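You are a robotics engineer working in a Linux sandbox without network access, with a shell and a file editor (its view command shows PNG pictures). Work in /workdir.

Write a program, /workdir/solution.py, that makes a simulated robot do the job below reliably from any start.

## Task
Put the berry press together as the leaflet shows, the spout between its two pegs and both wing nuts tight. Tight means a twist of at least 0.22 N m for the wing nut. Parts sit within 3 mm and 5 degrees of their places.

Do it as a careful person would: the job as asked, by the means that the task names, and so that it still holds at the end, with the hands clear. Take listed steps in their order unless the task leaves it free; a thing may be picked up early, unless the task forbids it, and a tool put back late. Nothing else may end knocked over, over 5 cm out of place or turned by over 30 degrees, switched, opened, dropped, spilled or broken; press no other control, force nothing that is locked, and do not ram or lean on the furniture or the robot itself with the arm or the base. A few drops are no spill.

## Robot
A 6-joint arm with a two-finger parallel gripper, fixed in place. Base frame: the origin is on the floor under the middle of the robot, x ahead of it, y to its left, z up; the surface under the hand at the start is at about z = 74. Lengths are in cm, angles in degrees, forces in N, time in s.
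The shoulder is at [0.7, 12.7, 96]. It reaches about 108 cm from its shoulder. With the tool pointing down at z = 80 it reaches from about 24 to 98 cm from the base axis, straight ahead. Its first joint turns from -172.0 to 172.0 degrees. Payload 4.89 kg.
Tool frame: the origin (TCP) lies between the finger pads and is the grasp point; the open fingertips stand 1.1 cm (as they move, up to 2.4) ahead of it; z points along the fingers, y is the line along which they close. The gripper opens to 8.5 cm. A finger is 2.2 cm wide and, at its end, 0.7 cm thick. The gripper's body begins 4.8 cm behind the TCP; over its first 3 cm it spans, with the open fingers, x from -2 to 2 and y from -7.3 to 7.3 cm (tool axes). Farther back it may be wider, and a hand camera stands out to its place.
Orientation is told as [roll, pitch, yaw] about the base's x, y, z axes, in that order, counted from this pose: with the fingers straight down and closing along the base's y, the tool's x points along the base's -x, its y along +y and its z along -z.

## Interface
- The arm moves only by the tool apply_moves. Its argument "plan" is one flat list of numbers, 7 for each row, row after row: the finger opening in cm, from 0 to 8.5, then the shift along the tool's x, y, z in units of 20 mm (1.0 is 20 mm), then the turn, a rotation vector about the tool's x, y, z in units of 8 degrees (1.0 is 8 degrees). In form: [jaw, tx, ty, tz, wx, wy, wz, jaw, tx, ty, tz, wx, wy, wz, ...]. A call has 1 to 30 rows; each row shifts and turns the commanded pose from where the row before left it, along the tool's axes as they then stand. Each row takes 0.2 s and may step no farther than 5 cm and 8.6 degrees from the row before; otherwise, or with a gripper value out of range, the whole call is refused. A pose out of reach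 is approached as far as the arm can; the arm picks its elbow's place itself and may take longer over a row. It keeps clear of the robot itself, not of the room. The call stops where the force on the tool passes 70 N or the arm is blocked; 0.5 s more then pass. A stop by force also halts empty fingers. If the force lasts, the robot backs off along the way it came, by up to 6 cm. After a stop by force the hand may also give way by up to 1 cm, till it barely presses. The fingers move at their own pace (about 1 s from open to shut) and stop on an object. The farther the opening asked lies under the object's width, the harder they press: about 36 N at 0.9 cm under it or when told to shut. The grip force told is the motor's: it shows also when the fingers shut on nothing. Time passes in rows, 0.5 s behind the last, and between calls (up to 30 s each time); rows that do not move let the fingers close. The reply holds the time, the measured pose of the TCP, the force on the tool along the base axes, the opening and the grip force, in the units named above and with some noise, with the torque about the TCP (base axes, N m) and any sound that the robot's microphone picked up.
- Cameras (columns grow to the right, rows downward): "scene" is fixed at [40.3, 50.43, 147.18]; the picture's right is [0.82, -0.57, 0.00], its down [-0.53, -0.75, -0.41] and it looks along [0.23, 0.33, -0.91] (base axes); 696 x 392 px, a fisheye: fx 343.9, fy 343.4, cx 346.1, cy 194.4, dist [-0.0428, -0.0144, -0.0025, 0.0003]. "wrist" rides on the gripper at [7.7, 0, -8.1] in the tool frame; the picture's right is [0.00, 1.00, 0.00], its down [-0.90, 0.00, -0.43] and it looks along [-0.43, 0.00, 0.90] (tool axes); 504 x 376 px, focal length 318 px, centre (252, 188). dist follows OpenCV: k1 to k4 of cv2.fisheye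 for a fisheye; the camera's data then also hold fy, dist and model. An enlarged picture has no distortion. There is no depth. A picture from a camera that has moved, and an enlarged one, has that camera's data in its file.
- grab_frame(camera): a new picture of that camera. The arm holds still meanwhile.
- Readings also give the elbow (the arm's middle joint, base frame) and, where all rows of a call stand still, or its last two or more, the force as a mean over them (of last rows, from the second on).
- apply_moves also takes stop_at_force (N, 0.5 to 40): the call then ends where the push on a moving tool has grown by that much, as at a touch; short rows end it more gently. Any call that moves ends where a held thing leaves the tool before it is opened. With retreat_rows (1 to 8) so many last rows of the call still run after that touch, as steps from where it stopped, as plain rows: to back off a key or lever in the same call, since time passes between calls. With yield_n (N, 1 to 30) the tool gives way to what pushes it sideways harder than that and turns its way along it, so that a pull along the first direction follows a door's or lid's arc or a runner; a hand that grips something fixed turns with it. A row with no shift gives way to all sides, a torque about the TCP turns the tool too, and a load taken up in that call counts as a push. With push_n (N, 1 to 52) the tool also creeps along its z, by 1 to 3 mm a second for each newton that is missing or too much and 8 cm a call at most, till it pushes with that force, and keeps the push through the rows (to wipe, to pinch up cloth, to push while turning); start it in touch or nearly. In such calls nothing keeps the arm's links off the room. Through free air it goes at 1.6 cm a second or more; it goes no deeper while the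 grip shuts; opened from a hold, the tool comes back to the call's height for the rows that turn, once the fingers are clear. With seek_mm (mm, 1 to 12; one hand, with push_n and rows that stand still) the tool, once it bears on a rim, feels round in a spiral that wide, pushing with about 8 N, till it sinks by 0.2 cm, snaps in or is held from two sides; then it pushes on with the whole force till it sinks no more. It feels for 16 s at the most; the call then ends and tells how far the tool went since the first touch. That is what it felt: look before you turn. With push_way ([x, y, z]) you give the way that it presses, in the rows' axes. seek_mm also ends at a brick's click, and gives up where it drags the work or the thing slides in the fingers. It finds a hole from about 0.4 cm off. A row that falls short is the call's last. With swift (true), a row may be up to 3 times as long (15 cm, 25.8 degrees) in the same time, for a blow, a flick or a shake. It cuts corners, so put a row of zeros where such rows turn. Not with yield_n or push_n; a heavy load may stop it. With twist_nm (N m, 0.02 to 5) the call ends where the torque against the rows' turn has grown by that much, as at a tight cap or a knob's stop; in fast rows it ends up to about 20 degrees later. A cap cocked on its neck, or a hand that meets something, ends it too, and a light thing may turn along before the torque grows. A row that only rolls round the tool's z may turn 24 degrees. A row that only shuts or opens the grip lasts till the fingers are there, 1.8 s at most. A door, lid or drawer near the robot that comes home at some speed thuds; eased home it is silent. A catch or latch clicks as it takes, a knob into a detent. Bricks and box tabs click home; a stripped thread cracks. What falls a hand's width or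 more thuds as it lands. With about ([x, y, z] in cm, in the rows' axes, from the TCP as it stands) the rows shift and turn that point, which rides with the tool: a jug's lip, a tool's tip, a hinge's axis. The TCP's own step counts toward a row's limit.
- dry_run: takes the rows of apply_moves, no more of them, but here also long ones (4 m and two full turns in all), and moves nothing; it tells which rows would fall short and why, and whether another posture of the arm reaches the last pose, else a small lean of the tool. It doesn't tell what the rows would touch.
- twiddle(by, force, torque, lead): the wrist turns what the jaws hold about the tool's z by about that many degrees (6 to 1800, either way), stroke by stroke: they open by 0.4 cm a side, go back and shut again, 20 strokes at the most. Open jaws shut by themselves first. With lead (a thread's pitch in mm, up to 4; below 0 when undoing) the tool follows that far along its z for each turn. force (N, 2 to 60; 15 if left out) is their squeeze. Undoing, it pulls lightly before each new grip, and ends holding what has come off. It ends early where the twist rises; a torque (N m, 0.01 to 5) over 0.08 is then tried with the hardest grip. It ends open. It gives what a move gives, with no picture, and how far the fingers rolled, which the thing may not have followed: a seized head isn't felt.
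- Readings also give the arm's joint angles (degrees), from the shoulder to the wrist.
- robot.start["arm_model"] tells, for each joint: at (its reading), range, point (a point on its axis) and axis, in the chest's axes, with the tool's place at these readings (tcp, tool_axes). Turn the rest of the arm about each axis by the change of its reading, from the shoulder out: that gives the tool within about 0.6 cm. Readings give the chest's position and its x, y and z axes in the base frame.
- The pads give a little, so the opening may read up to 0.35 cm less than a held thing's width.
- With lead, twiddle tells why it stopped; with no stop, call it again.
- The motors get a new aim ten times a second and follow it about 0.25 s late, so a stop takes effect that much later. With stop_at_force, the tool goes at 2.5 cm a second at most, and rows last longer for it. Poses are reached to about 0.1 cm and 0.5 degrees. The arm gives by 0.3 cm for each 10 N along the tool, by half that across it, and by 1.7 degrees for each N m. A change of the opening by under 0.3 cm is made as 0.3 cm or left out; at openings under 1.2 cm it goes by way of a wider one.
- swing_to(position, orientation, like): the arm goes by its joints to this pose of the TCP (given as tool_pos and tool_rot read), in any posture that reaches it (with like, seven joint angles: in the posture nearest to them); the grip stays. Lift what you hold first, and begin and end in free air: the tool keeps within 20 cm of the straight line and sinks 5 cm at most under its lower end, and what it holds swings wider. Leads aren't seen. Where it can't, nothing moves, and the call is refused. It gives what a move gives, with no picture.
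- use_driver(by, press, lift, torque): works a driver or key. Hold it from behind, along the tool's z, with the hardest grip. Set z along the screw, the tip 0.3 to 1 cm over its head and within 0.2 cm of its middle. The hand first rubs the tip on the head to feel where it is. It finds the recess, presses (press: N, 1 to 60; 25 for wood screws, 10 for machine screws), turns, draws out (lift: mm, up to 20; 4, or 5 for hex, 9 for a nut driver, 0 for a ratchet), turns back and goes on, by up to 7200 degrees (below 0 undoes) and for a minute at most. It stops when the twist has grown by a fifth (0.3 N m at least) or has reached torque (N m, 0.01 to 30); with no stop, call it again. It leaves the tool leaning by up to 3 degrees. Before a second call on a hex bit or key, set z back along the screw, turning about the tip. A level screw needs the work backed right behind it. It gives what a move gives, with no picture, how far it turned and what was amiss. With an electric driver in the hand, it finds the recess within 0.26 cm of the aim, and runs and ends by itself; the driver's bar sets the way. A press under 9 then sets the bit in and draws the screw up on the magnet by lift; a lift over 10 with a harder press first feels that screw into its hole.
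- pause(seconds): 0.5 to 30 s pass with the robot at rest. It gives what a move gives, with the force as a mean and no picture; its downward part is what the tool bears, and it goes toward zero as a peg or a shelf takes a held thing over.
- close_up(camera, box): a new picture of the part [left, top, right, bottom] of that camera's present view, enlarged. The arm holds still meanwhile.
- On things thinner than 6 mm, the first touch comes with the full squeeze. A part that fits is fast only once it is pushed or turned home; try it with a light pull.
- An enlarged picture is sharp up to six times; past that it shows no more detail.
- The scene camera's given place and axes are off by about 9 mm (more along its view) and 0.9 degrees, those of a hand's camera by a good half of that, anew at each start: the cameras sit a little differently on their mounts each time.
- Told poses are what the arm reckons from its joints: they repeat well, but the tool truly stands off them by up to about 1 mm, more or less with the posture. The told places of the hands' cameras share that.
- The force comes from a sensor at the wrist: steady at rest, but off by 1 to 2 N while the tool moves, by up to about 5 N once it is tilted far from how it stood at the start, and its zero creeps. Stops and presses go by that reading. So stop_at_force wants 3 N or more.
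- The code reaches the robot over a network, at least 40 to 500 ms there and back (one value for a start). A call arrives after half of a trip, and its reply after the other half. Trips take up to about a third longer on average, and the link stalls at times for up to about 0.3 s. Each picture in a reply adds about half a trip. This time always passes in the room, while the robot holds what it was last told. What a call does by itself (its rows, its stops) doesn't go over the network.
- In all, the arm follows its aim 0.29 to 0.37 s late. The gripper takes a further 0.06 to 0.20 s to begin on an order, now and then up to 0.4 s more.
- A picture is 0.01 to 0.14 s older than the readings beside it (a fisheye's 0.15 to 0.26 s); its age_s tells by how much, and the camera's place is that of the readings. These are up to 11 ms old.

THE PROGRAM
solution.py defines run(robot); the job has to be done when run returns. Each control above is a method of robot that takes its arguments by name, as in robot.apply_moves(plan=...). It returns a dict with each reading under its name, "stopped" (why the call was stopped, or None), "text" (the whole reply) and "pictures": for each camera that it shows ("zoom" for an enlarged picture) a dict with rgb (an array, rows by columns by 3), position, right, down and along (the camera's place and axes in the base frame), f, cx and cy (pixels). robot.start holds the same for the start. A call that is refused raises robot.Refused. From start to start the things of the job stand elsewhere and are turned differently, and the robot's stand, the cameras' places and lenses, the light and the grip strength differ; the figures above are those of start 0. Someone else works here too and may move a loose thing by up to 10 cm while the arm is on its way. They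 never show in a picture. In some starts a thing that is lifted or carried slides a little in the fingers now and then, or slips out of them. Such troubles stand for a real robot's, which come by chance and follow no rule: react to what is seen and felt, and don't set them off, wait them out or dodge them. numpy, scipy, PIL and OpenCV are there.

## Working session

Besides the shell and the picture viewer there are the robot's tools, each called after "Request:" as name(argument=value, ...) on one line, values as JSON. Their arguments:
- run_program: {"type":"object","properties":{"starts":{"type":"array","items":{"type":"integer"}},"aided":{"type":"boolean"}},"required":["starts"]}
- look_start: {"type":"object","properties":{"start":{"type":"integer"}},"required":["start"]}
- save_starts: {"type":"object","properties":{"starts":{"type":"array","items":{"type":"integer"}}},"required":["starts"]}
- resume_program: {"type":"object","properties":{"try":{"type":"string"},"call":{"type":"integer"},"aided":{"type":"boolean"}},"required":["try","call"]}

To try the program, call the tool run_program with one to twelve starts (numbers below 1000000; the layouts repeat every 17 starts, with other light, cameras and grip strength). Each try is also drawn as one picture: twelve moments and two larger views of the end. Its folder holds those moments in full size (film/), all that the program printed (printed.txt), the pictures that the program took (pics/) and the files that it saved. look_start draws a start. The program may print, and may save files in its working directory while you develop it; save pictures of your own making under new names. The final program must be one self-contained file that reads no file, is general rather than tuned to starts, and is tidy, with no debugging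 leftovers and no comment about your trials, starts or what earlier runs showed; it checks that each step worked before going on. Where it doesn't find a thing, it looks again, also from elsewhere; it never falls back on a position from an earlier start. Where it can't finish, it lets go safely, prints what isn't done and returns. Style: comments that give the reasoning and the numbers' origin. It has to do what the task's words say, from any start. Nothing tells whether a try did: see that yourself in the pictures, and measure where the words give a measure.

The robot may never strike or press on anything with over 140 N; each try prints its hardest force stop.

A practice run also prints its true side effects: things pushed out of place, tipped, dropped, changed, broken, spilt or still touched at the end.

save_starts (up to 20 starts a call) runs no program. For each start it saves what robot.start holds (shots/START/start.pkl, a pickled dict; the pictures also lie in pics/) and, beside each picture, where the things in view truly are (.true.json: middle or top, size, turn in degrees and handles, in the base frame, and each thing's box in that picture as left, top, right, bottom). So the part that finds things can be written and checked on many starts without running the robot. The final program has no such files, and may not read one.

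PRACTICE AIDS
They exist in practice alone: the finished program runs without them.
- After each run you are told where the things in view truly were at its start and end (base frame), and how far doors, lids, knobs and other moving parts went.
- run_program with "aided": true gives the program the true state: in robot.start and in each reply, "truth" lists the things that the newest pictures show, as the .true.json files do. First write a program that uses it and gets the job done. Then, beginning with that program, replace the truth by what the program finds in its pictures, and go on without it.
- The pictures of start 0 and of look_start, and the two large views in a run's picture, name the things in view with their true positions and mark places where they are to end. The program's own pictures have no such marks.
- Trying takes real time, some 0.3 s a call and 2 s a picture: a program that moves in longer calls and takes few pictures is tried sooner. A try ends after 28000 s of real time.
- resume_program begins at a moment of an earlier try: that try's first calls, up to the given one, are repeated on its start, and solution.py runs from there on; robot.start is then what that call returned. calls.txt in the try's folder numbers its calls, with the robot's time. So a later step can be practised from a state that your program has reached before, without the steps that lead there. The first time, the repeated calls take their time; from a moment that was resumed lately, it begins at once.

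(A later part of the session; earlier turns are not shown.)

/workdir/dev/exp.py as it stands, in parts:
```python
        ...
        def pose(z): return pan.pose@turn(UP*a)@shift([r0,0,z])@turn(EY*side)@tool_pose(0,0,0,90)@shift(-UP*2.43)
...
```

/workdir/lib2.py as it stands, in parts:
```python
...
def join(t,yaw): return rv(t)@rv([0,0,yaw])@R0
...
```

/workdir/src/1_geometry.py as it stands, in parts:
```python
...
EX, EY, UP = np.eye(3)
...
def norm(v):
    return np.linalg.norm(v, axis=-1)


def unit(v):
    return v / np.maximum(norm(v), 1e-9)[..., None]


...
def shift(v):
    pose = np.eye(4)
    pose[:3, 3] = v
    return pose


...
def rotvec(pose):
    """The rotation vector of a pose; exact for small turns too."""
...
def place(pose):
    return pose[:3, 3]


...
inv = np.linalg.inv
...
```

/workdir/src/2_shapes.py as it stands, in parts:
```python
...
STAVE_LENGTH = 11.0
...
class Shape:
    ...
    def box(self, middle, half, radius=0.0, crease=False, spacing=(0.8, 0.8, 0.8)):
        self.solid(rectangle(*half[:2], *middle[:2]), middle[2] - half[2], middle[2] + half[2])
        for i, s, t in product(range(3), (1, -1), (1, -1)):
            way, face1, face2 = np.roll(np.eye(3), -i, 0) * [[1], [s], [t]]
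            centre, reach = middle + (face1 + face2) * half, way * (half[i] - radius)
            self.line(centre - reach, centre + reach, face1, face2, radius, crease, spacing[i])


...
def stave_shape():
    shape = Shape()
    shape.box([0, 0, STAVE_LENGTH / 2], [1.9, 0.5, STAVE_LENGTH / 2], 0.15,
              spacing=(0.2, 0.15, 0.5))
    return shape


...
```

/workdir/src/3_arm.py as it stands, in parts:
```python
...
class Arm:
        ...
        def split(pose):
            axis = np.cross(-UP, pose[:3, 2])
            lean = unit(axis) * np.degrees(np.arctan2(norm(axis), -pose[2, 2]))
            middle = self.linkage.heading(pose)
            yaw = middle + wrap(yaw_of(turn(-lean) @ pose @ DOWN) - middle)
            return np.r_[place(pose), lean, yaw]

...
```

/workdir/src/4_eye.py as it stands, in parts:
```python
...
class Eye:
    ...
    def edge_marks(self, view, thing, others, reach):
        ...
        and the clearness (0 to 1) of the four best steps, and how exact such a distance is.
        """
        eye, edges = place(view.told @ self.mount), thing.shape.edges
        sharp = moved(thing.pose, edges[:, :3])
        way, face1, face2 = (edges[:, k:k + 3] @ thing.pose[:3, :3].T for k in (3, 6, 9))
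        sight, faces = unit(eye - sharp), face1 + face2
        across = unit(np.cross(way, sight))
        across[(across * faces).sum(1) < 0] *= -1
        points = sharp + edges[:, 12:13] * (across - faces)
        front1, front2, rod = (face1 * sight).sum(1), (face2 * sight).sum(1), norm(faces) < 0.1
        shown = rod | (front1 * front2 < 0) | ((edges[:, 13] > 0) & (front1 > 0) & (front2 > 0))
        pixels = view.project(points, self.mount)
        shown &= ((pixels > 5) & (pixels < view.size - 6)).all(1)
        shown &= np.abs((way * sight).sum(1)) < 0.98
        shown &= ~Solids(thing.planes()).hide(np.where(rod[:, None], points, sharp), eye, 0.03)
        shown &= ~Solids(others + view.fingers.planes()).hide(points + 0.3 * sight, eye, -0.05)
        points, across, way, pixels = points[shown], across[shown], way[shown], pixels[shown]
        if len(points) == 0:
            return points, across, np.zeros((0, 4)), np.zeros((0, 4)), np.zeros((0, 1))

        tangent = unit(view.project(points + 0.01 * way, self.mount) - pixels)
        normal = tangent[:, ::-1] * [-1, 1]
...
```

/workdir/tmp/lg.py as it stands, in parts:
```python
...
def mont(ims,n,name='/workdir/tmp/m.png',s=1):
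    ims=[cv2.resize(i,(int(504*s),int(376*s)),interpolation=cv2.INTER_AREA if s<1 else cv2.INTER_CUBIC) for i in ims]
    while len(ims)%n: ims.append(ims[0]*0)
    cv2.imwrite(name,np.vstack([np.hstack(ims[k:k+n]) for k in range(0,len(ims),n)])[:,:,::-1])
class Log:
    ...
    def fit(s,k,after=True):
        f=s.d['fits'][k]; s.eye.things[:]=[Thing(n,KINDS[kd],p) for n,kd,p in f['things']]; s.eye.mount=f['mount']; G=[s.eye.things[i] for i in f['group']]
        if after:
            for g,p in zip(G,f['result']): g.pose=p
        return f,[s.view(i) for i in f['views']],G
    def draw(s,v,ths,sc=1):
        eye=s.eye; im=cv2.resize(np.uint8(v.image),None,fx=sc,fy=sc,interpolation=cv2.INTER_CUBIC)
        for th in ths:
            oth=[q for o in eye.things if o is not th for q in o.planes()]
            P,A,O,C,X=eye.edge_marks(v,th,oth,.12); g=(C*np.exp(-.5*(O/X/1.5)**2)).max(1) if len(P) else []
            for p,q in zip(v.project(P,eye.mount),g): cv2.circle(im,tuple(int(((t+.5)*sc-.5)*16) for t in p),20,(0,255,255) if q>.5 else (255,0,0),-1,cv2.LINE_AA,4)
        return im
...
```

```bash
cd /workdir && cat src/6_job.py; cat dev/hooks.py; cat dev/exp.py; cat tmp/lg.py
```

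```text
# ---------------------------------------------------------------------------------------------
# Holding and placing
# ---------------------------------------------------------------------------------------------

ATTEMPTS = 4
HOVER = 6.0                                   # height over a grip from which it is checked
PITCH = 0.15                                  # of the rods' thread
THREAD_START = 19.9                           # over the table: a nut slides down the rod so far
TIGHT = 0.42                                  # N m at rest; the task's 0.22 plus the sensor's noise


class Grip:
    """A way to hold a part: the tool's pose in the part's frame, and the finger openings.

    tip is where the middle of the fingertips' edge goes when the tool is upright. A leaning
    tool is raised and put ahead, so that the lower corner of that edge takes its place.
    """

    def __init__(self, tip, yaw, lean, width, before, after, squeeze=0.0, cost=0.0):
        slant = np.sin(np.radians(lean))
        tip = np.array(tip) + along(yaw) * 1.3 * slant + UP * 1.1 * abs(slant)
        self.pose = tool_pose(*tip, yaw, lean) @ shift(-UP * fingertip(width))
        self.width, self.before, self.after, self.squeeze = width, before, after, squeeze
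        self.cost = cost + abs(lean) / 30


def leans(most):
    return range(-most, most + 1, 15)


GRIPS = {
    # One finger in a stave's pocket and one outside the rim: the rim alone gives too little hold.
    PAN: [Grip(along(a) * 7.3 + UP * 1.68, a + side, lean, 2.04, 2.5, 2.4)
          for a in range(0, 360, 45) for side in (90, -90) for lean in leans(15)],
    # By the faces, or by the edges where a rod leaves no room for a finger.
    STAVE: [Grip(UP * 8.6, yaw, lean, 1.0, 2.6, 1.8) for yaw in (0, 180) for lean in leans(15)]
    + [Grip(UP * 8.7, yaw, lean, 3.8, 4.8, 4.6, cost=0.3) for yaw in (90, 270) for lean in leans(15)],
    # From within: the backs of the wide open fingers just bear on the lip, and it hangs level.
    HOOP: [Grip(UP * 1.0, yaw, lean, 8.48, 7.0, 7.0, squeeze=8.5)
           for yaw in range(0, 360, 45) for lean in leans(15)],
    RAM: [Grip(UP * 9.35, yaw, lean, 3.2, 5.5, 4.5) for yaw in range(0, 360, 30) for lean in leans(30)],
    # Off its middle, so that the camera sees one of the holes.
    BEAM: [Grip(UP * 0.4 - along(yaw) * 4, yaw, lean, 3.6, 5.5, 5.0)
           for yaw in (0, 180) for lean in leans(30)],
    # By the hub, with the wings between the fingers; or by the wing tips.
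    NUT: [Grip(UP * 0.38, yaw + off, lean, 2.16, 3.8, 3.8, cost=abs(off) / 50)
          for yaw in (0, 180) for off in (0, 22, -22) for lean in leans(45)]
    + [Grip(UP * 0.9, yaw, lean, 4.9, 6.2, 6.0, cost=1.0) for yaw in (90, 270) for lean in leans(45)],
}


class Seat:
    """Where a part goes: poses that are all as good, in the frame of the thing that bears it.

    entry is how far over its seat the part first meets something, and slack how much higher
    than its seat it may come to a stop.
    """

    def __init__(self, bearer, poses, entry, force, slack=0.25):
        self.bearer, self.poses, self.entry = bearer, poses, entry
        self.force, self.slack = force, slack

    def pose(self, index=0, height=0.0):
        return shift(UP * height) @ self.bearer.pose @ self.poses[index]

    def miss(self, part):
        """How far the part's middle is from its place, and by what angle it is turned."""
        middle = inv(part.pose) @ np.r_[part.middle(), 1]
        return min(((norm((part.pose - self.pose(k)) @ middle), norm(rotvec(part.pose @ inv(self.pose(k)))))
                    for k in range(len(self.poses))), key=lambda miss: miss[1])


class Job:
    def __init__(self, robot):
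        self.arm = Arm(robot, [])
        self.scene = Scene(self.arm)
        self.eye = self.scene.eye
        self.seen = []                        # things that had a close look since the last setback
        self.grip = None

    # ----- taking and putting

    def ease(self, poses, obstacles, opening):
        """How comfortably the hand fits at these poses: up to 2, and below 0 if it doesn't."""
        room = min(self.arm.room(pose, obstacles, opening) for pose in poses)
        return min(room, 1) + min(map(self.arm.ease, poses)) if room > 0.05 else -np.inf

    def choose(self, part, seat, grips=None):
        """The grip and the index of the seat's pose that leave most room at both ends."""
        obstacles = self.arm.obstacles([part], floor=0)
        at_seat = self.arm.obstacles([part, seat.bearer] if part.shape is NUT else [part], floor=0)
        best, choice = -np.inf, None
        for grip in grips or GRIPS[part.shape]:
            grasp = part.pose @ grip.pose
            taking = self.ease([grasp, shift(UP * HOVER) @ grasp], obstacles, grip.before)
            for index in range(len(seat.poses)) if taking + 2 - grip.cost > best else []:
                poses = [seat.pose(index, height) @ grip.pose for height in (0, seat.entry + 2)]
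                score = taking + self.ease(poses, at_seat, max(grip.after, grip.width)) - grip.cost
                if score > best:
                    best, choice = score, (grip, index)
        return choice

    def take(self, part, grip):
        arm = self.arm
        arm.travel(shift(UP * HOVER) @ part.pose @ grip.pose)
        arm.grip(grip.before)
        if self.eye.best_fit([self.eye.zoom(part.points())], [part], [part.pose],
                             (0.5, 0.5, 0, 0, 0, 0 if part.shape is RAM else 4)) < 0.6:
            raise Setback(f'the {part.name} is not where it was')
        grasp = part.pose @ grip.pose
        arm.settle(shift(UP * 3) @ grasp)
        if arm.touch(grasp, 8, 0.5) and arm.pose[2, 3] > grasp[2, 3] + 0.3:
            raise Setback(f'the fingers met something over the {part.name}')
        arm.settle(grasp, 0.08)
        arm.grip(grip.squeeze)
        if abs(arm.gap - grip.width) > 0.35:
            arm.grip(grip.before)
            raise Setback(f'the fingers missed the {part.name}')
        arm.held, arm.hold, arm.width, self.grip = part, inv(grip.pose), arm.gap, grip
        for group in (self.scene.stock, self.scene.press, self.seen):
            if part in group:
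                group.remove(part)
        arm.rise(4.0, 1.2)

    def aim_at(self, seat, index):
        """Hovers over the seat, and looks at it and at the part until the two are in line."""
        arm, scene, part = self.arm, self.scene, self.arm.held
        for look in range(4):
            goal = seat.pose(index, seat.entry + 1.5) @ inv(arm.hold)
            if look == 0 or norm(place(goal) - place(arm.aim)) > 1.5:
                arm.travel(goal, 3.0)
            else:
                arm.move(goal, 1.0)
            before = part.pose
            views = [self.eye.snap()]
            if not scene.fit_held(views):
                raise Setback(f'the {part.name} does not hang in the fingers as it should')
            if not scene.track(views):
                scene.locate(scene.base)
                continue
            off = moved(part.pose @ inv(seat.pose(index, seat.entry + 1.5)), part.points()) - part.points()
            if norm(off).max() < 0.45:
                return
        raise Setback(f'the {part.name} does not come in line with its place')

    def put(self, seat, index):
        """Lowers the held part into its seat, by feel, and lets go only when it is down."""
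        arm, part = self.arm, self.arm.held
        for _ in range(3):
            self.aim_at(seat, index)
            arm.settle(seat.pose(index, seat.entry + 0.4) @ inv(arm.hold))
            arm.touch(seat.pose(index, -0.35) @ inv(arm.hold), seat.force)
            short = part.pose[2, 3] - seat.pose(index)[2, 3]
            if short < seat.slack:
                part.pose = seat.pose(index)
                arm.let_go(self.grip.after)
                arm.rise(4.0, 1.5)
                return
            print(f'the {part.name} stopped {short:.1f} cm short; trying again')
            arm.rise(seat.entry + 1.5 - short, 1.0)
        raise Setback(f'the {part.name} does not go in')

    def find(self, part):
        subject = self.scene.holder if part in self.scene.stock else part
        if subject not in self.seen:
            self.scene.locate(subject)
            self.seen.append(subject)

    def mount(self, part, seat):
        self.find(part)
        choice = self.choose(part, seat)
        if choice is None:
            raise Setback(f'there is no way to hold the {part.name}')
        self.take(part, choice[0])
        self.put(seat, choice[1])
        self.scene.press.append(part)

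    def check(self, part, seat):
        if self.scene.inspect([part]):
            raise Setback(f'the {part.name} is not on the press')
        distance, angle = seat.miss(part)
        print(f'{part.name}: {distance:.2f} cm and {angle:.1f} degrees from its place')

    # ----- the steps of the leaflet

    def fit_pan(self):
        pan, seat = self.scene.all_of(PAN)[0], Seat(self.scene.base, [shift(UP * PLATE_TOP)], 1.6, 8)
        self.mount(pan, seat)
        self.check(pan, seat)

    def pocket(self, angle):
        poses = [shift(along(angle) * POCKET_RADIUS + UP * POCKET_FLOOR) @ turn(UP * (angle + side))
                 for side in (90, -90)]
        return Seat(self.scene.all_of(PAN)[0], poses, 2.3, 6)

    def fit_stave(self, angle):
        scene = self.scene
        strays = [s for s in scene.all_of(STAVE) if s not in scene.stock + scene.press]
        self.mount((strays + scene.stock)[0], self.pocket(angle))

    def fit_hoop(self):
        hoop = self.scene.all_of(HOOP)[0]
        seat = Seat(self.scene.all_of(PAN)[0], [shift(UP * (POCKET_FLOOR + HOOP_SEAT)) @ t
                                                for t in turns(360, 45)], 2.0, 10, 1.0)
        self.mount(hoop, seat)
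        self.check(hoop, seat)

    def fit_ram(self):
        ram = self.scene.all_of(RAM)[0]
        seat = Seat(self.scene.all_of(PAN)[0], [shift(UP * RAM_SEAT) @ t for t in turns(360, 30)], 9.5, 6)
        self.mount(ram, seat)
        self.check(ram, seat)

    def fit_beam(self):
        beam, height = self.scene.all_of(BEAM)[0], PLATE_TOP + RAM_SEAT + RAM_HEIGHT
        seat = Seat(self.scene.base, [shift(UP * height) @ t for t in turns(360, 180)], ROD_TOP - height, 6)
        self.mount(beam, seat)
        self.check(beam, seat)

    def fit_nut(self, k):
        nut, x = self.scene.all_of(NUT)[k], ROD_X * (1, -1)[k]
        seat = Seat(self.scene.base, [flat(x, 0, THREAD_START, yaw) for yaw in range(0, 360, 20)],
                    ROD_TOP - THREAD_START, 5)
        self.mount(nut, seat)

    def screw(self, nut, angle):
        """Turns a nut clockwise by up to the angle, in half turns. Tells whether it is tight."""
        arm, beam_top = self.arm, self.scene.all_of(BEAM)[0].pose[2, 3] + BEAM_HEIGHT

        def grasp(yaw):                       # the fingertips stay 0.5 cm clear of the beam
            return tool_pose(*place(nut.pose)[:2], max(nut.pose[2, 3] + 2.8, beam_top + 2.95), yaw)

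        heading = arm.linkage.heading(grasp(0))
        yaw = heading + 75 + wrap(yaw_of(nut.pose) - heading - 75, 180)
        arm.travel(shift(UP * 3.5) @ grasp(yaw))
        arm.grip(6.0)
        arm.settle(shift(UP * 2.5) @ grasp(yaw))
        if arm.touch(grasp(yaw), 6):
            raise Setback('the fingers met something over a wing nut')
        while True:
            arm.settle(grasp(yaw), 0.07)
            idle = arm.reading['ft_torque'][2]
            arm.grip(0.0)
            if abs(arm.gap - 2.16) > 0.45:
                arm.grip(6.0)
                raise Setback('the fingers missed a wing nut')
            start, stroke = arm.roll, min(angle, 180)
            near = nut.pose[2, 3] - beam_top < 0.25
            tight = arm.twist(stroke, PITCH, 6 if near else 18, twist_nm=0.3)
            while tight and abs(arm.rest()['ft_torque'][2] - idle) < TIGHT:
                tight = arm.roll < 160
                if tight:
                    arm.twist(7, PITCH, 3.5)
            turned = arm.roll - start
            nut.pose = nut.pose @ flat(0, 0, -PITCH * turned / 360, -turned)
            arm.grip(6.0)
            angle, yaw = angle - turned, yaw - turned
            if tight or angle < 10:
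                arm.rise(4.0, 1.5)
                return tight
            arm.twist(-180, 0, 22.5)
            yaw += 180

    def recover(self):
        """After a setback: empties the hand, takes it up, and trusts no earlier look."""
        arm = self.arm
        self.seen.clear()
        if arm.held is not None:
            raise RuntimeError('park')
        if arm.room(arm.aim, arm.obstacles(), arm.jaw) < 3:
            arm.rise(3.0, 1.5)

    def persist(self, step, *arguments):
        for attempt in range(ATTEMPTS):
            try:
                if attempt:
                    self.recover()
                return step(*arguments)
            except Setback as setback:
                print(f'Setback: {setback}.')
                trouble = setback
        raise trouble

    def fit_nuts(self):
        scene = self.scene
        nuts, beam = scene.all_of(NUT), scene.all_of(BEAM)[0]
        for k, nut in enumerate(nuts):
            self.persist(self.fit_nut, k)
            self.screw(nut, (THREAD_START - PLATE_TOP - RAM_SEAT - RAM_HEIGHT - BEAM_HEIGHT) / PITCH * 360)
        for nut in (nuts[1], nuts[0], nuts[1]):
            print(self.screw(nut, 900))
        scene.inspect([beam] + nuts)

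    def run(self):
        scene = self.scene
        scene.discover()
        self.persist(self.fit_pan)
        for angle in (0, 180, 90, 45, 135, 225, 315, 270):
            self.persist(self.fit_stave, angle)
        scene.inspect(scene.all_of(STAVE))
        self.persist(self.fit_hoop)
        self.persist(self.fit_ram)
        self.persist(self.fit_beam)
        self.fit_nuts()


def run(robot):
    Job(robot).run()

# ======================= development hooks =======================
import pickle, traceback, time as _time
KINDS={'juice pan':PAN,'press stave':STAVE,'basket hoop':HOOP,'press ram':RAM,'press beam':BEAM,'wing nut':NUT,'berry press base':BASE,'stave holder':HOLDER,'leaflet':LEAFLET}
DEV=dict(views=[],fits=[],truth=[],calls=0,job=None)
def _log(*a):
    print(f"[{DEV['calls']} {DEV['job'].arm.reading['time_s']:.0f}s v{len(DEV['views'])-1}]",*a)
class _Robot:
    def __init__(s,r): s.r=r; s.start=r.start; s.Refused=r.Refused
    def __getattr__(s,n):
        f=getattr(s.r,n)
        def g(**k):
            DEV['calls']+=1; r=f(**k)
            if r.get('pictures') and 'truth' in r: DEV['truth']=r['truth']
            if n!='dry_run':
                t=r['text']; known=('time_s','tool_','ft_','finger_gap','grasp_force','joint','elbow','chest')
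                extra=[l for l in t.split('\n') if l and not l.startswith(known+('mean force',))]
                if n=='apply_moves' and extra: _log('   >',' | '.join(extra)[:230],r['tool_pos'],r['ft_force'],r['ft_torque'][2],r['finger_gap'])
            return r
        return g
_view_of=Eye.view_of
def view_of(s,reply,name):
    v=_view_of(s,reply,name); p=reply['pictures'][name]; v.no=len(DEV['views']); v.truth=reply.get('truth',[])
    DEV['views'].append(dict(pic=dict(p,rgb=cv2.imencode('.jpg',p['rgb'],[1,97])[1]),tool=v.tool,gap=s.arm.gap,truth=v.truth)); return v
Eye.view_of=view_of
def true_mid(th):
    c=np.vstack(th.shape.corners); m=(c.min(0)+c.max(0))/2
    if th.shape is PAN: m=np.array([0,-1.8,1.42])
    return moved(th.pose,m)
def versus(th,truth):
    T=[t for t in truth if KINDS.get(t['name']) is th.shape]
    if not T: return ''
    m=true_mid(th); t=min(T,key=lambda t:norm(m-t['centre'])); per={HOOP:45,RAM:1e-3,PAN:360,BASE:360}.get(th.shape,180)
    e=m-t['centre']; return f"err({e[0]:.2f},{e[1]:.2f},{e[2]:.2f} w{wrap(yaw_of(th.pose)-t['yaw'],per):.1f} t{tilt_of(th.pose):.1f}/{t['tilt']})"
_best_fit=Eye.best_fit
def best_fit(s,views,group,starts,spread,frame=None):
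    rec=dict(views=[v.no for v in views],group=[s.things.index(g) for g in group],things=[(t.name,[k for k,v in KINDS.items() if v is t.shape][0],t.pose) for t in s.things],starts=starts,spread=spread,frame=frame,mount=s.mount)
    b=group[0].pose; q=_best_fit(s,views,group,starts,spread,frame); rec['result']=[g.pose for g in group]; DEV['fits'].append(rec)
    d=inv(frame if frame is not None else shift(place(b))); d=d@group[0].pose@inv(b)@inv(d)
    _log(f"  fit{len(DEV['fits'])-1} {group[0].name}{'+' if len(group)>1 else ''} {q:.2f} by",np.round(place(d),2),np.round(rotvec(d),1),versus(group[0],views[-1].truth)); return q
Eye.best_fit=best_fit
def report(truth=None):
    job=DEV['job']; truth=truth or DEV['truth']; B=job.scene.base.pose; out=[]
    tb=[t for t in truth if t['name']=='berry press base']
    if tb: B=at(np.r_[tb[0]['centre'][:2],TABLE],B) if norm((place(B)-tb[0]['centre'])[:2])>.15 else B
    for t in truth:
        p=moved(inv(B),t['centre']); S=KINDS.get(t['name']); w=t['yaw']-yaw_of(B)
        if abs(p[0])>12 or abs(p[1])>9 or S is BASE: continue
        if S is STAVE:
            a=round(bearing(p)/45)*45; e=p-along(a)*5.7; out.append(f"s{a%360}({e@along(a):.2f},{e@along(a+90):.2f},{p[2]-8.5:.1f} t{t['tilt']})")
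        else:
            e=p-{PAN:[0,-1.8,4.02],HOOP:[0,0,13.15],RAM:[0,0,10.84],BEAM:[0,0,17.94],NUT:[np.sign(p[0])*10.4,0,20.26]}.get(S,0)
            out.append(f"{t['name'].split()[-1]}({e[0]:.2f},{e[1]:.2f},{e[2]:.2f} w{wrap(w,{HOOP:45,BEAM:180,PAN:360}.get(S,1e-3)):.0f} t{t['tilt']})")
    _log('TRUE',' '.join(sorted(out)))
def _wrap(cls,name,after=None):
    f=getattr(cls,name)
    def g(s,*a,**k):
        _log(name,*[getattr(x,'name',x) for x in a if isinstance(x,(Thing,int,float))]); r=f(s,*a,**k)
        if after: after(s,r,*a)
        return r
    setattr(cls,name,g)
def _chosen(s,r,part,seat,*a):
    if r: g=part.pose@r[0].pose; _log(f'  grip w{r[0].width} cost {r[0].cost:.1f} at',np.round(place(g),1),'roll',round(s.arm.linkage.solve(g)[0]),'seat',r[1])
_wrap(Job,'choose',_chosen); _wrap(Job,'take'); _wrap(Job,'put'); _wrap(Job,'screw'); _wrap(Scene,'locate'); _wrap(Scene,'inspect',lambda *a:report()); _wrap(Scene,'calibrate',lambda s,r:_log('  base',versus(s.base,DEV['truth']),np.round(place(s.eye.mount),2),np.round(rotvec(s.eye.mount),2)))
def _lost(s,*a):
    r=s.arm.robot.grab_frame(camera='scene')['truth']+s.arm.robot.grab_frame(camera='wrist')['truth']
    _log('AROUND',sorted({(t['name'].split()[-1],*t['centre'],t['yaw'],t['tilt']) for t in r if t['tilt']>3 or norm((place(s.arm.pose)-t['centre'])[:2])<9 and t['name']!='berry press base'}))
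_wrap(Job,'recover',_lost)
_wrap(Job,'aim_at',lambda s,*a:_log('  load',s.arm.reading['ft_force'],s.arm.reading['grasp_force'],s.arm.gap))
_init=Job.__init__
def init(s,robot): _init(s,robot); DEV['job']=s
Job.__init__=init
_run=run
def run(robot):
    t0=_time.process_time()
    try: _run(_Robot(robot))
    except Exception: print('CRASH',traceback.format_exc()[-700:])
    try:
        r=robot.grab_frame(camera='wrist'); T=r.get('truth',[]); r=robot.grab_frame(camera='scene'); T+=[t for t in r.get('truth',[]) if t not in T]
        if T: report(T)
    except Exception as e: print('no report',e)
    pickle.dump(dict(views=DEV['views'],fits=DEV['fits'],start={k:v for k,v in robot.start.items() if k!='pictures'}),open('log.pkl','wb')); print(f'cpu {_time.process_time()-t0:.0f}s')
def exp(s):
    arm,scene=s.arm,s.scene; scene.discover(); pan=scene.all_of(PAN)[0]
    def st(tag):
        t=[t for t in arm.robot.grab_frame(camera='wrist')['truth'] if t['name']=='juice pan']; r=arm.reading
        print('EXP',tag,'z',r['tool_pos'][2],'gap',r['finger_gap'],r['grasp_force'],r['ft_force'],[(t['centre'][2],t['tilt']) for t in t])
    for a,side,r0,jaw in ((270,0,7.43,2.4),(225,0,7.43,2.4),(225,8,7.4,2.5),(270,8,7.4,2.5),(225,14,7.35,2.5)):
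        scene.locate(pan)
        def pose(z): return pan.pose@turn(UP*a)@shift([r0,0,z])@turn(EY*side)@tool_pose(0,0,0,90)@shift(-UP*2.43)
        arm.travel(pose(7)); arm.grip(jaw); s.eye.best_fit([s.eye.zoom(pan.points())],[pan],[pan.pose],(.5,.5,0,0,0,3))
        arm.settle(pose(3.3)); arm.touch(pose(0.6),6,.15)
        print('EXP ---',a,side,'tip',np.round(moved(inv(pan.pose@turn(UP*a))@arm.pose,UP*2.43),2)); st('down')
        arm.grip(0); st('grip'); z=arm.aim
        arm.rise(2.5,.7); st('lift'); arm.robot.pause(seconds=10); st('10s')
        for amp in (1,2,3):
            if arm.gap<1.5: break
            arm.follow([shift(UP*h)@arm.aim for h in (amp,0,amp,0,amp,0,amp,0,0)]); st(f'shake {amp}')
        arm.touch(z,5); arm.grip(jaw); arm.rise(4); st('off')
Job.run=exp
import sys,time,glob,pickle,cv2,numpy as np
np.set_printoptions(suppress=True,precision=2,linewidth=170)
exec(''.join(open(f).read() for f in sorted(glob.glob('/workdir/src/[0-9]_*.py'))))
KINDS={'juice pan':PAN,'press stave':STAVE,'basket hoop':HOOP,'press ram':RAM,'press beam':BEAM,'wing nut':NUT,'berry press base':BASE,'stave holder':HOLDER,'leaflet':LEAFLET}
def mont(ims,n,name='/workdir/tmp/m.png',s=1):
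    ims=[cv2.resize(i,(int(504*s),int(376*s)),interpolation=cv2.INTER_AREA if s<1 else cv2.INTER_CUBIC) for i in ims]
    while len(ims)%n: ims.append(ims[0]*0)
    cv2.imwrite(name,np.vstack([np.hstack(ims[k:k+n]) for k in range(0,len(ims),n)])[:,:,::-1])
class Log:
    def __init__(s,run):
        s.d=pickle.load(open(glob.glob(f'/workdir/runs/{run}/log.pkl')[0],'rb')); r=type('R',(),{})(); r.start=s.d['start']; s.arm=Arm(r,[]); s.eye=Eye(s.arm)
    def view(s,k):
        e=s.d['views'][k]; v=View(dict(e['pic'],rgb=cv2.imdecode(e['pic']['rgb'],1)),e['tool'],e['gap']); v.truth=e['truth']; return v
    def fit(s,k,after=True):
        f=s.d['fits'][k]; s.eye.things[:]=[Thing(n,KINDS[kd],p) for n,kd,p in f['things']]; s.eye.mount=f['mount']; G=[s.eye.things[i] for i in f['group']]
        if after:
            for g,p in zip(G,f['result']): g.pose=p
        return f,[s.view(i) for i in f['views']],G
    def draw(s,v,ths,sc=1):
        eye=s.eye; im=cv2.resize(np.uint8(v.image),None,fx=sc,fy=sc,interpolation=cv2.INTER_CUBIC)
        for th in ths:
            oth=[q for o in eye.things if o is not th for q in o.planes()]
            P,A,O,C,X=eye.edge_marks(v,th,oth,.12); g=(C*np.exp(-.5*(O/X/1.5)**2)).max(1) if len(P) else []
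            for p,q in zip(v.project(P,eye.mount),g): cv2.circle(im,tuple(int(((t+.5)*sc-.5)*16) for t in p),20,(0,255,255) if q>.5 else (255,0,0),-1,cv2.LINE_AA,4)
        return im
if __name__=='__main__':
    # lg.py run ncols scale f12 v30 ...
    L=Log(sys.argv[1]); I=[]; sc=float(sys.argv[3])
    for a in sys.argv[4:]:
        if a[0]=='v': I.append(np.uint8(L.view(int(a[1:])).image))
        else: f,V,G=L.fit(int(a[1:])); I+=[L.draw(v,G,max(sc,1)) for v in V]
    mont(I,int(sys.argv[2]),s=sc)
```

```bash
cd /workdir && ls runs | tail -8 && head -20 runs/042_start0/calls.txt && tail -5 runs/042_start0/calls.txt && tail -30 runs/042_start0/printed.txt | cut -c1-220
```

```text
039_start5
039_start6
039_start9
040_start4
041_start0
042_start0
042_start1
043_start1
1 1.6 s apply_moves
2 2.8 s apply_moves
3 3.0 s dry_run
4 7.4 s apply_moves
5 7.7 s grab_frame
6 8.1 s dry_run
7 11.2 s apply_moves
8 11.5 s grab_frame
9 11.8 s dry_run
10 15.0 s apply_moves
11 15.3 s grab_frame
12 15.7 s dry_run
13 18.9 s apply_moves
14 19.1 s grab_frame
15 19.5 s dry_run
16 22.8 s apply_moves
17 23.0 s grab_frame
18 23.4 s dry_run
19 26.6 s apply_moves
20 26.8 s grab_frame
281 502.0 s apply_moves
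282 503.8 s apply_moves
283 505.6 s apply_moves
284 505.8 s grab_frame
285 506.2 s grab_frame
the stave stopped 2.2 cm short; trying again
[274 495s v42] aim_at 0
[277 497s v43]   fit41 stave 0.75 by [-0.05  0.01  0.01] [-0.  0.  0.] err(0.05,-0.13,0.87 w-0.5 t0.3/1)
[277 497s v43]   fit42 base+ 0.88 by [-0.01 -0.01 -0.  ] [0.  0.  0.1] err(0.03,-0.00,0.01 w-0.2 t0.0/0)
[277 497s v43]   load [0.1, 0.0, -0.6] 35.9 0.99
[282 502s v43]    > stopped in row 5: the force on the tool changed by as much as was asked; the commanded pose now lies on the row's line, as far along as the tool got [54.62, 35.56, 90.3] [0.4, -0.3, 0.9] 0.02 0.99
the stave stopped 2.2 cm short; trying again
Setback: the stave does not go in.
[283 506s v43] recover
CRASH tion.py", line 1496, in run
    try: _run(_Robot(robot))
         ~~~~^^^^^^^^^^^^^^^
  File "solution.py", line 1420, in run
    Job(robot).run()
    ~~~~~~~~~~~~~~^^
  File "solution.py", line 1411, in run
    self.persist(self.fit_stave, angle)
    ~~~~~~~~~~~~^^^^^^^^^^^^^^^^^^^^^^^
  File "solution.py", line 1389, in persist
    self.recover()
    ~~~~~~~~~~~~^^
  File "solution.py", line 1478, in g
    _log(name,*[getattr(x,'name',x) for x in a if isinstance(x,(Thing,int,float))]); r=f(s,*a,**k)
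                                                                                       ~^^^^^^^^^^
  File "solution.py", line 1381, in recover
    raise RuntimeError('park')
RuntimeError: park

[283 506s v43] TRUE pan(-0.09,0.01,-0.03 w0 t0) s0(0.00,-0.07,-0.0 t0) s135(0.10,0.05,-0.0 t0) s180(0.05,-0.03,-0.0 t0) s225(0.03,0.01,-0.0 t0) s270(0.05,-0.08,2.9 t1) s315(-0.10,-0.02,-0.0 t0) s45(0.07,0.12,-0.0 t0) s90
cpu 21s
```

```bash
cd /workdir && python3 - <<'E'
import re
def sub(f,a,b):
    s=open(f).read(); assert s.count(a)==1,(f,a,s.count(a)); open(f,'w').write(s.replace(a,b))
sub('src/4_eye.py','''        points = sharp + edges[:, 12:13] * (across - faces)
        front1, front2, rod = (face1 * sight).sum(1), (face2 * sight).sum(1), norm(faces) < 0.1
        shown = rod | (front1 * front2 < 0) | ((edges[:, 13] > 0) & (front1 > 0) & (front2 > 0))
''','''        front1, front2, rod = (face1 * sight).sum(1), (face2 * sight).sum(1), norm(faces) < 0.1
        crease = (edges[:, 13] > 0) & (front1 > 0) & (front2 > 0)
        points = sharp + edges[:, 12:13] * (np.where(crease[:, None], unit(faces), across) - faces)
        shown = rod | crease | (front1 * front2 < 0)
''')
sub('src/2_shapes.py','''    shape.box([0, 0, STAVE_LENGTH / 2], [1.9, 0.5, STAVE_LENGTH / 2], 0.15,
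              spacing=(0.2, 0.15, 0.5))
''','''    shape.box([0, 0, STAVE_LENGTH / 2], [1.9, 0.5, STAVE_LENGTH / 2], 0.15, True, (0.2, 0.1, 0.5))
    long_edges = np.abs(shape.edges[:, 5]) > 0.5
    shape.edges[long_edges, 13] = 0           # the light differs too little from side to side
''')
E
grep -n "fit.* stave" runs/042_start0/printed.txt | cut -c1-150
cat > tmp/t_held.py <<'E'
exec(open('/workdir/tmp/lg.py').read().split("if __name__")[0])
L=Log('042_start0'); I=[]
for k,f in enumerate(L.d['fits']):
    if f['frame'] is None or f['things'][f['group'][0]][0]!='stave': continue
    f,V,G=L.fit(k,False); th=G[0]; T=f['frame']; p0=f['starts'][0]; out=[]
    for dz in (0,.7,1.4):
        th.pose=T@shift(UP*dz)@inv(T)@p0; q=L.eye.fit(V,G,(0.5, 0.15, 0.5, 2, 6, 1.5),T); d=inv(T)@th.pose@inv(p0)@T
        out.append(f'{q:.2f} {place(d)} {rotvec(d)}')
    print(k,' | '.join(out)); I.append(L.draw(V[0],G,1))
mont(I[-6:],3)
E
python3 tmp/t_held.py
```

```text
4:[56 89s v17]   fit1 stave holder+ 0.85 by [0.02 0.27 0.  ] [0.  0.  2.5] 
29:[96 164s v25]   fit14 stave holder+ 0.87 by [ 0.02 -0.    0.  ] [ 0.   0.  -1.5] err(0.04,0.02,0.00 w0.5 t0.0/0)
33:[100 173s v26]   fit15 stave 0.94 by [ 0.03 -0.01  0.  ] [0.  0.  0.2] err(0.06,-0.00,0.00 w0.7 t0.0/0)
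36:[111 196s v27]   fit16 stave 0.95 by [-0.15  0.    0.24] [ 0.2  0.4 -0. ] err(-0.03,0.03,-0.19 w0.6 t0.7/1)
42:[123 220s v28]   fit18 stave 0.94 by [0.02 0.   0.  ] [0.  0.  0.1] err(-0.00,0.07,0.00 w0.6 t0.0/0)
45:[134 238s v29]   fit19 stave 0.89 by [ 0.11  0.01 -0.03] [-0.2 -0.2  0.1] err(-0.06,-0.04,0.11 w0.4 t0.4/0)
52:[145 257s v30]   fit21 stave 0.98 by [-0.01  0.03  0.  ] [ 0.   0.  -0.1] err(0.05,0.06,0.00 w0.4 t0.0/0)
55:[153 274s v31]   fit22 stave 0.90 by [0.04 0.01 0.01] [0.3 0.2 0. ] err(-0.01,0.04,0.01 w-0.3 t0.3/0)
62:[164 294s v32]   fit24 stave 0.94 by [-0.06  0.01  0.  ] [ 0.   0.  -0.1] err(-0.06,-0.00,0.00 w0.4 t0.0/0)
65:[175 318s v33]   fit25 stave 0.90 by [-0.03  0.03 -0.04] [ 0.4 -0.   0.1] err(-0.00,-0.01,0.02 w-0.4 t0.5/0)
72:[187 342s v34]   fit27 stave 1.00 by [0.   0.01 0.  ] [ 0.   0.  -0.2] err(-0.01,0.06,0.00 w0.3 t0.0/0)
75:[199 366s v35]   fit28 stave 0.92 by [ 0.09  0.02 -0.01] [-0.   0.1  0.1] err(0.03,0.01,0.01 w-0.4 t0.3/0)
82:[209 388s v36]   fit30 stave 0.98 by [-0.02  0.    0.  ] [ 0.  0. -0.] err(-0.00,0.00,0.00 w0.5 t0.0/0)
85:[220 406s v37]   fit31 stave 0.89 by [-0.23  0.05  0.12] [0.2 0.9 0.1] err(-0.07,0.14,-0.11 w0.3 t1.0/0)
92:[229 422s v38]   fit33 stave 0.97 by [-0.03  0.03  0.  ] [ 0.   0.  -0.2] err(-0.02,0.10,0.00 w0.3 t0.0/0)
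95:[237 438s v39]   fit34 stave 0.89 by [ 0.03  0.03 -0.03] [ 0.1 -0.3  0.1] err(0.01,-0.02,-0.01 w0.4 t0.6/0)
102:[248 456s v40]   fit36 stave 0.99 by [-0.02  0.02  0.  ] [ 0.   0.  -0.1] err(0.03,0.04,0.00 w0.4 t0.0/0)
105:[259 476s v41]   fit37 stave 0.72 by [ 0.06 -0.01  0.01] [-0.1  0.4 -0. ] err(0.09,-0.10,0.87 w0.5 t0.5/1)
111:[268 486s v42]   fit39 stave 0.73 by [0.04 0.   0.01] [-0.1 -0.3  0. ] err(0.07,-0.13,0.93 w-0.5 t0.3/1)
117:[277 497s v43]   fit41 stave 0.75 by [-0.05  0.01  0.01] [-0.  0.  0.] err(0.05,-0.13,0.87 w-0.5 t0.3/1)
16 0.92 [-0.07 -0.    0.15] [0.18 0.21 0.07] | 0.92 [-0.23  0.    0.35] [0.22 0.54 0.09] | 0.74 [-0.1  -0.04  1.49] [ 0.31 -2.7   0.15]
19 0.89 [0.06 0.   0.02] [-0.19 -0.08  0.06] | 0.88 [-0.28  0.01  0.47] [-0.38  0.48 -0.07] | 0.74 [0.   0.   1.53] [-0.17 -3.3   0.06]
22 0.91 [-0.12 -0.01  0.11] [ 0.12  0.92 -0.03] | 0.74 [-0.16  0.02  0.68] [0.13 0.19 0.05] | 0.70 [ 0.03 -0.01  1.36] [ 0.09  1.42 -0.04]
25 0.92 [-0.09  0.01 -0.  ] [0.19 0.22 0.02] | 0.71 [-0.03 -0.    0.77] [ 0.15 -1.21  0.01] | 0.63 [0.08 0.02 1.47] [-0.21  1.47  0.03]
28 0.92 [-0.02  0.02  0.05] [-0.03  0.68  0.05] | 0.69 [0.05 0.02 0.67] [ 0.07 -0.64  0.07] | 0.62 [-0.12 -0.02  1.41] [ 0.13 -0.9  -0.05]
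31 0.86 [ 0.04  0.03 -0.07] [ 0.   -0.25  0.07] | 0.76 [-0.11  0.05  0.75] [ 0.25 -0.64  0.14] | 0.78 [-0.2   0.05  1.34] [ 0.31 -1.01  0.16]
34 0.91 [-0.12  0.02  0.07] [0.4  0.35 0.05] | 0.76 [-0.09  0.01  0.68] [ 0.35 -0.73  0.04] | 0.74 [-0.19 -0.02  1.32] [ 0.19 -1.16 -0.04]
37 0.63 [-0.09 -0.01 -0.11] [-0.06  1.47 -0.02] | 0.86 [ 0.   -0.02  0.94] [-0.15 -0.52 -0.08] | 0.76 [-0.15  0.04  1.36] [ 0.04 -0.4   0.11]
39 0.62 [-0.04  0.   -0.06] [-0.07  0.29  0.  ] | 0.84 [0.14 0.01 0.7 ] [0.17 2.07 0.04] | 0.80 [-0.2   0.05  1.36] [ 0.04 -0.97  0.15]
41 0.64 [0.33 0.02 0.2 ] [0.22 1.46 0.09] | 0.88 [-0.12 -0.02  0.95] [-0.26 -0.9  -0.07] | 0.76 [-0.15 -0.02  1.28] [-0.07  2.8  -0.04]
```

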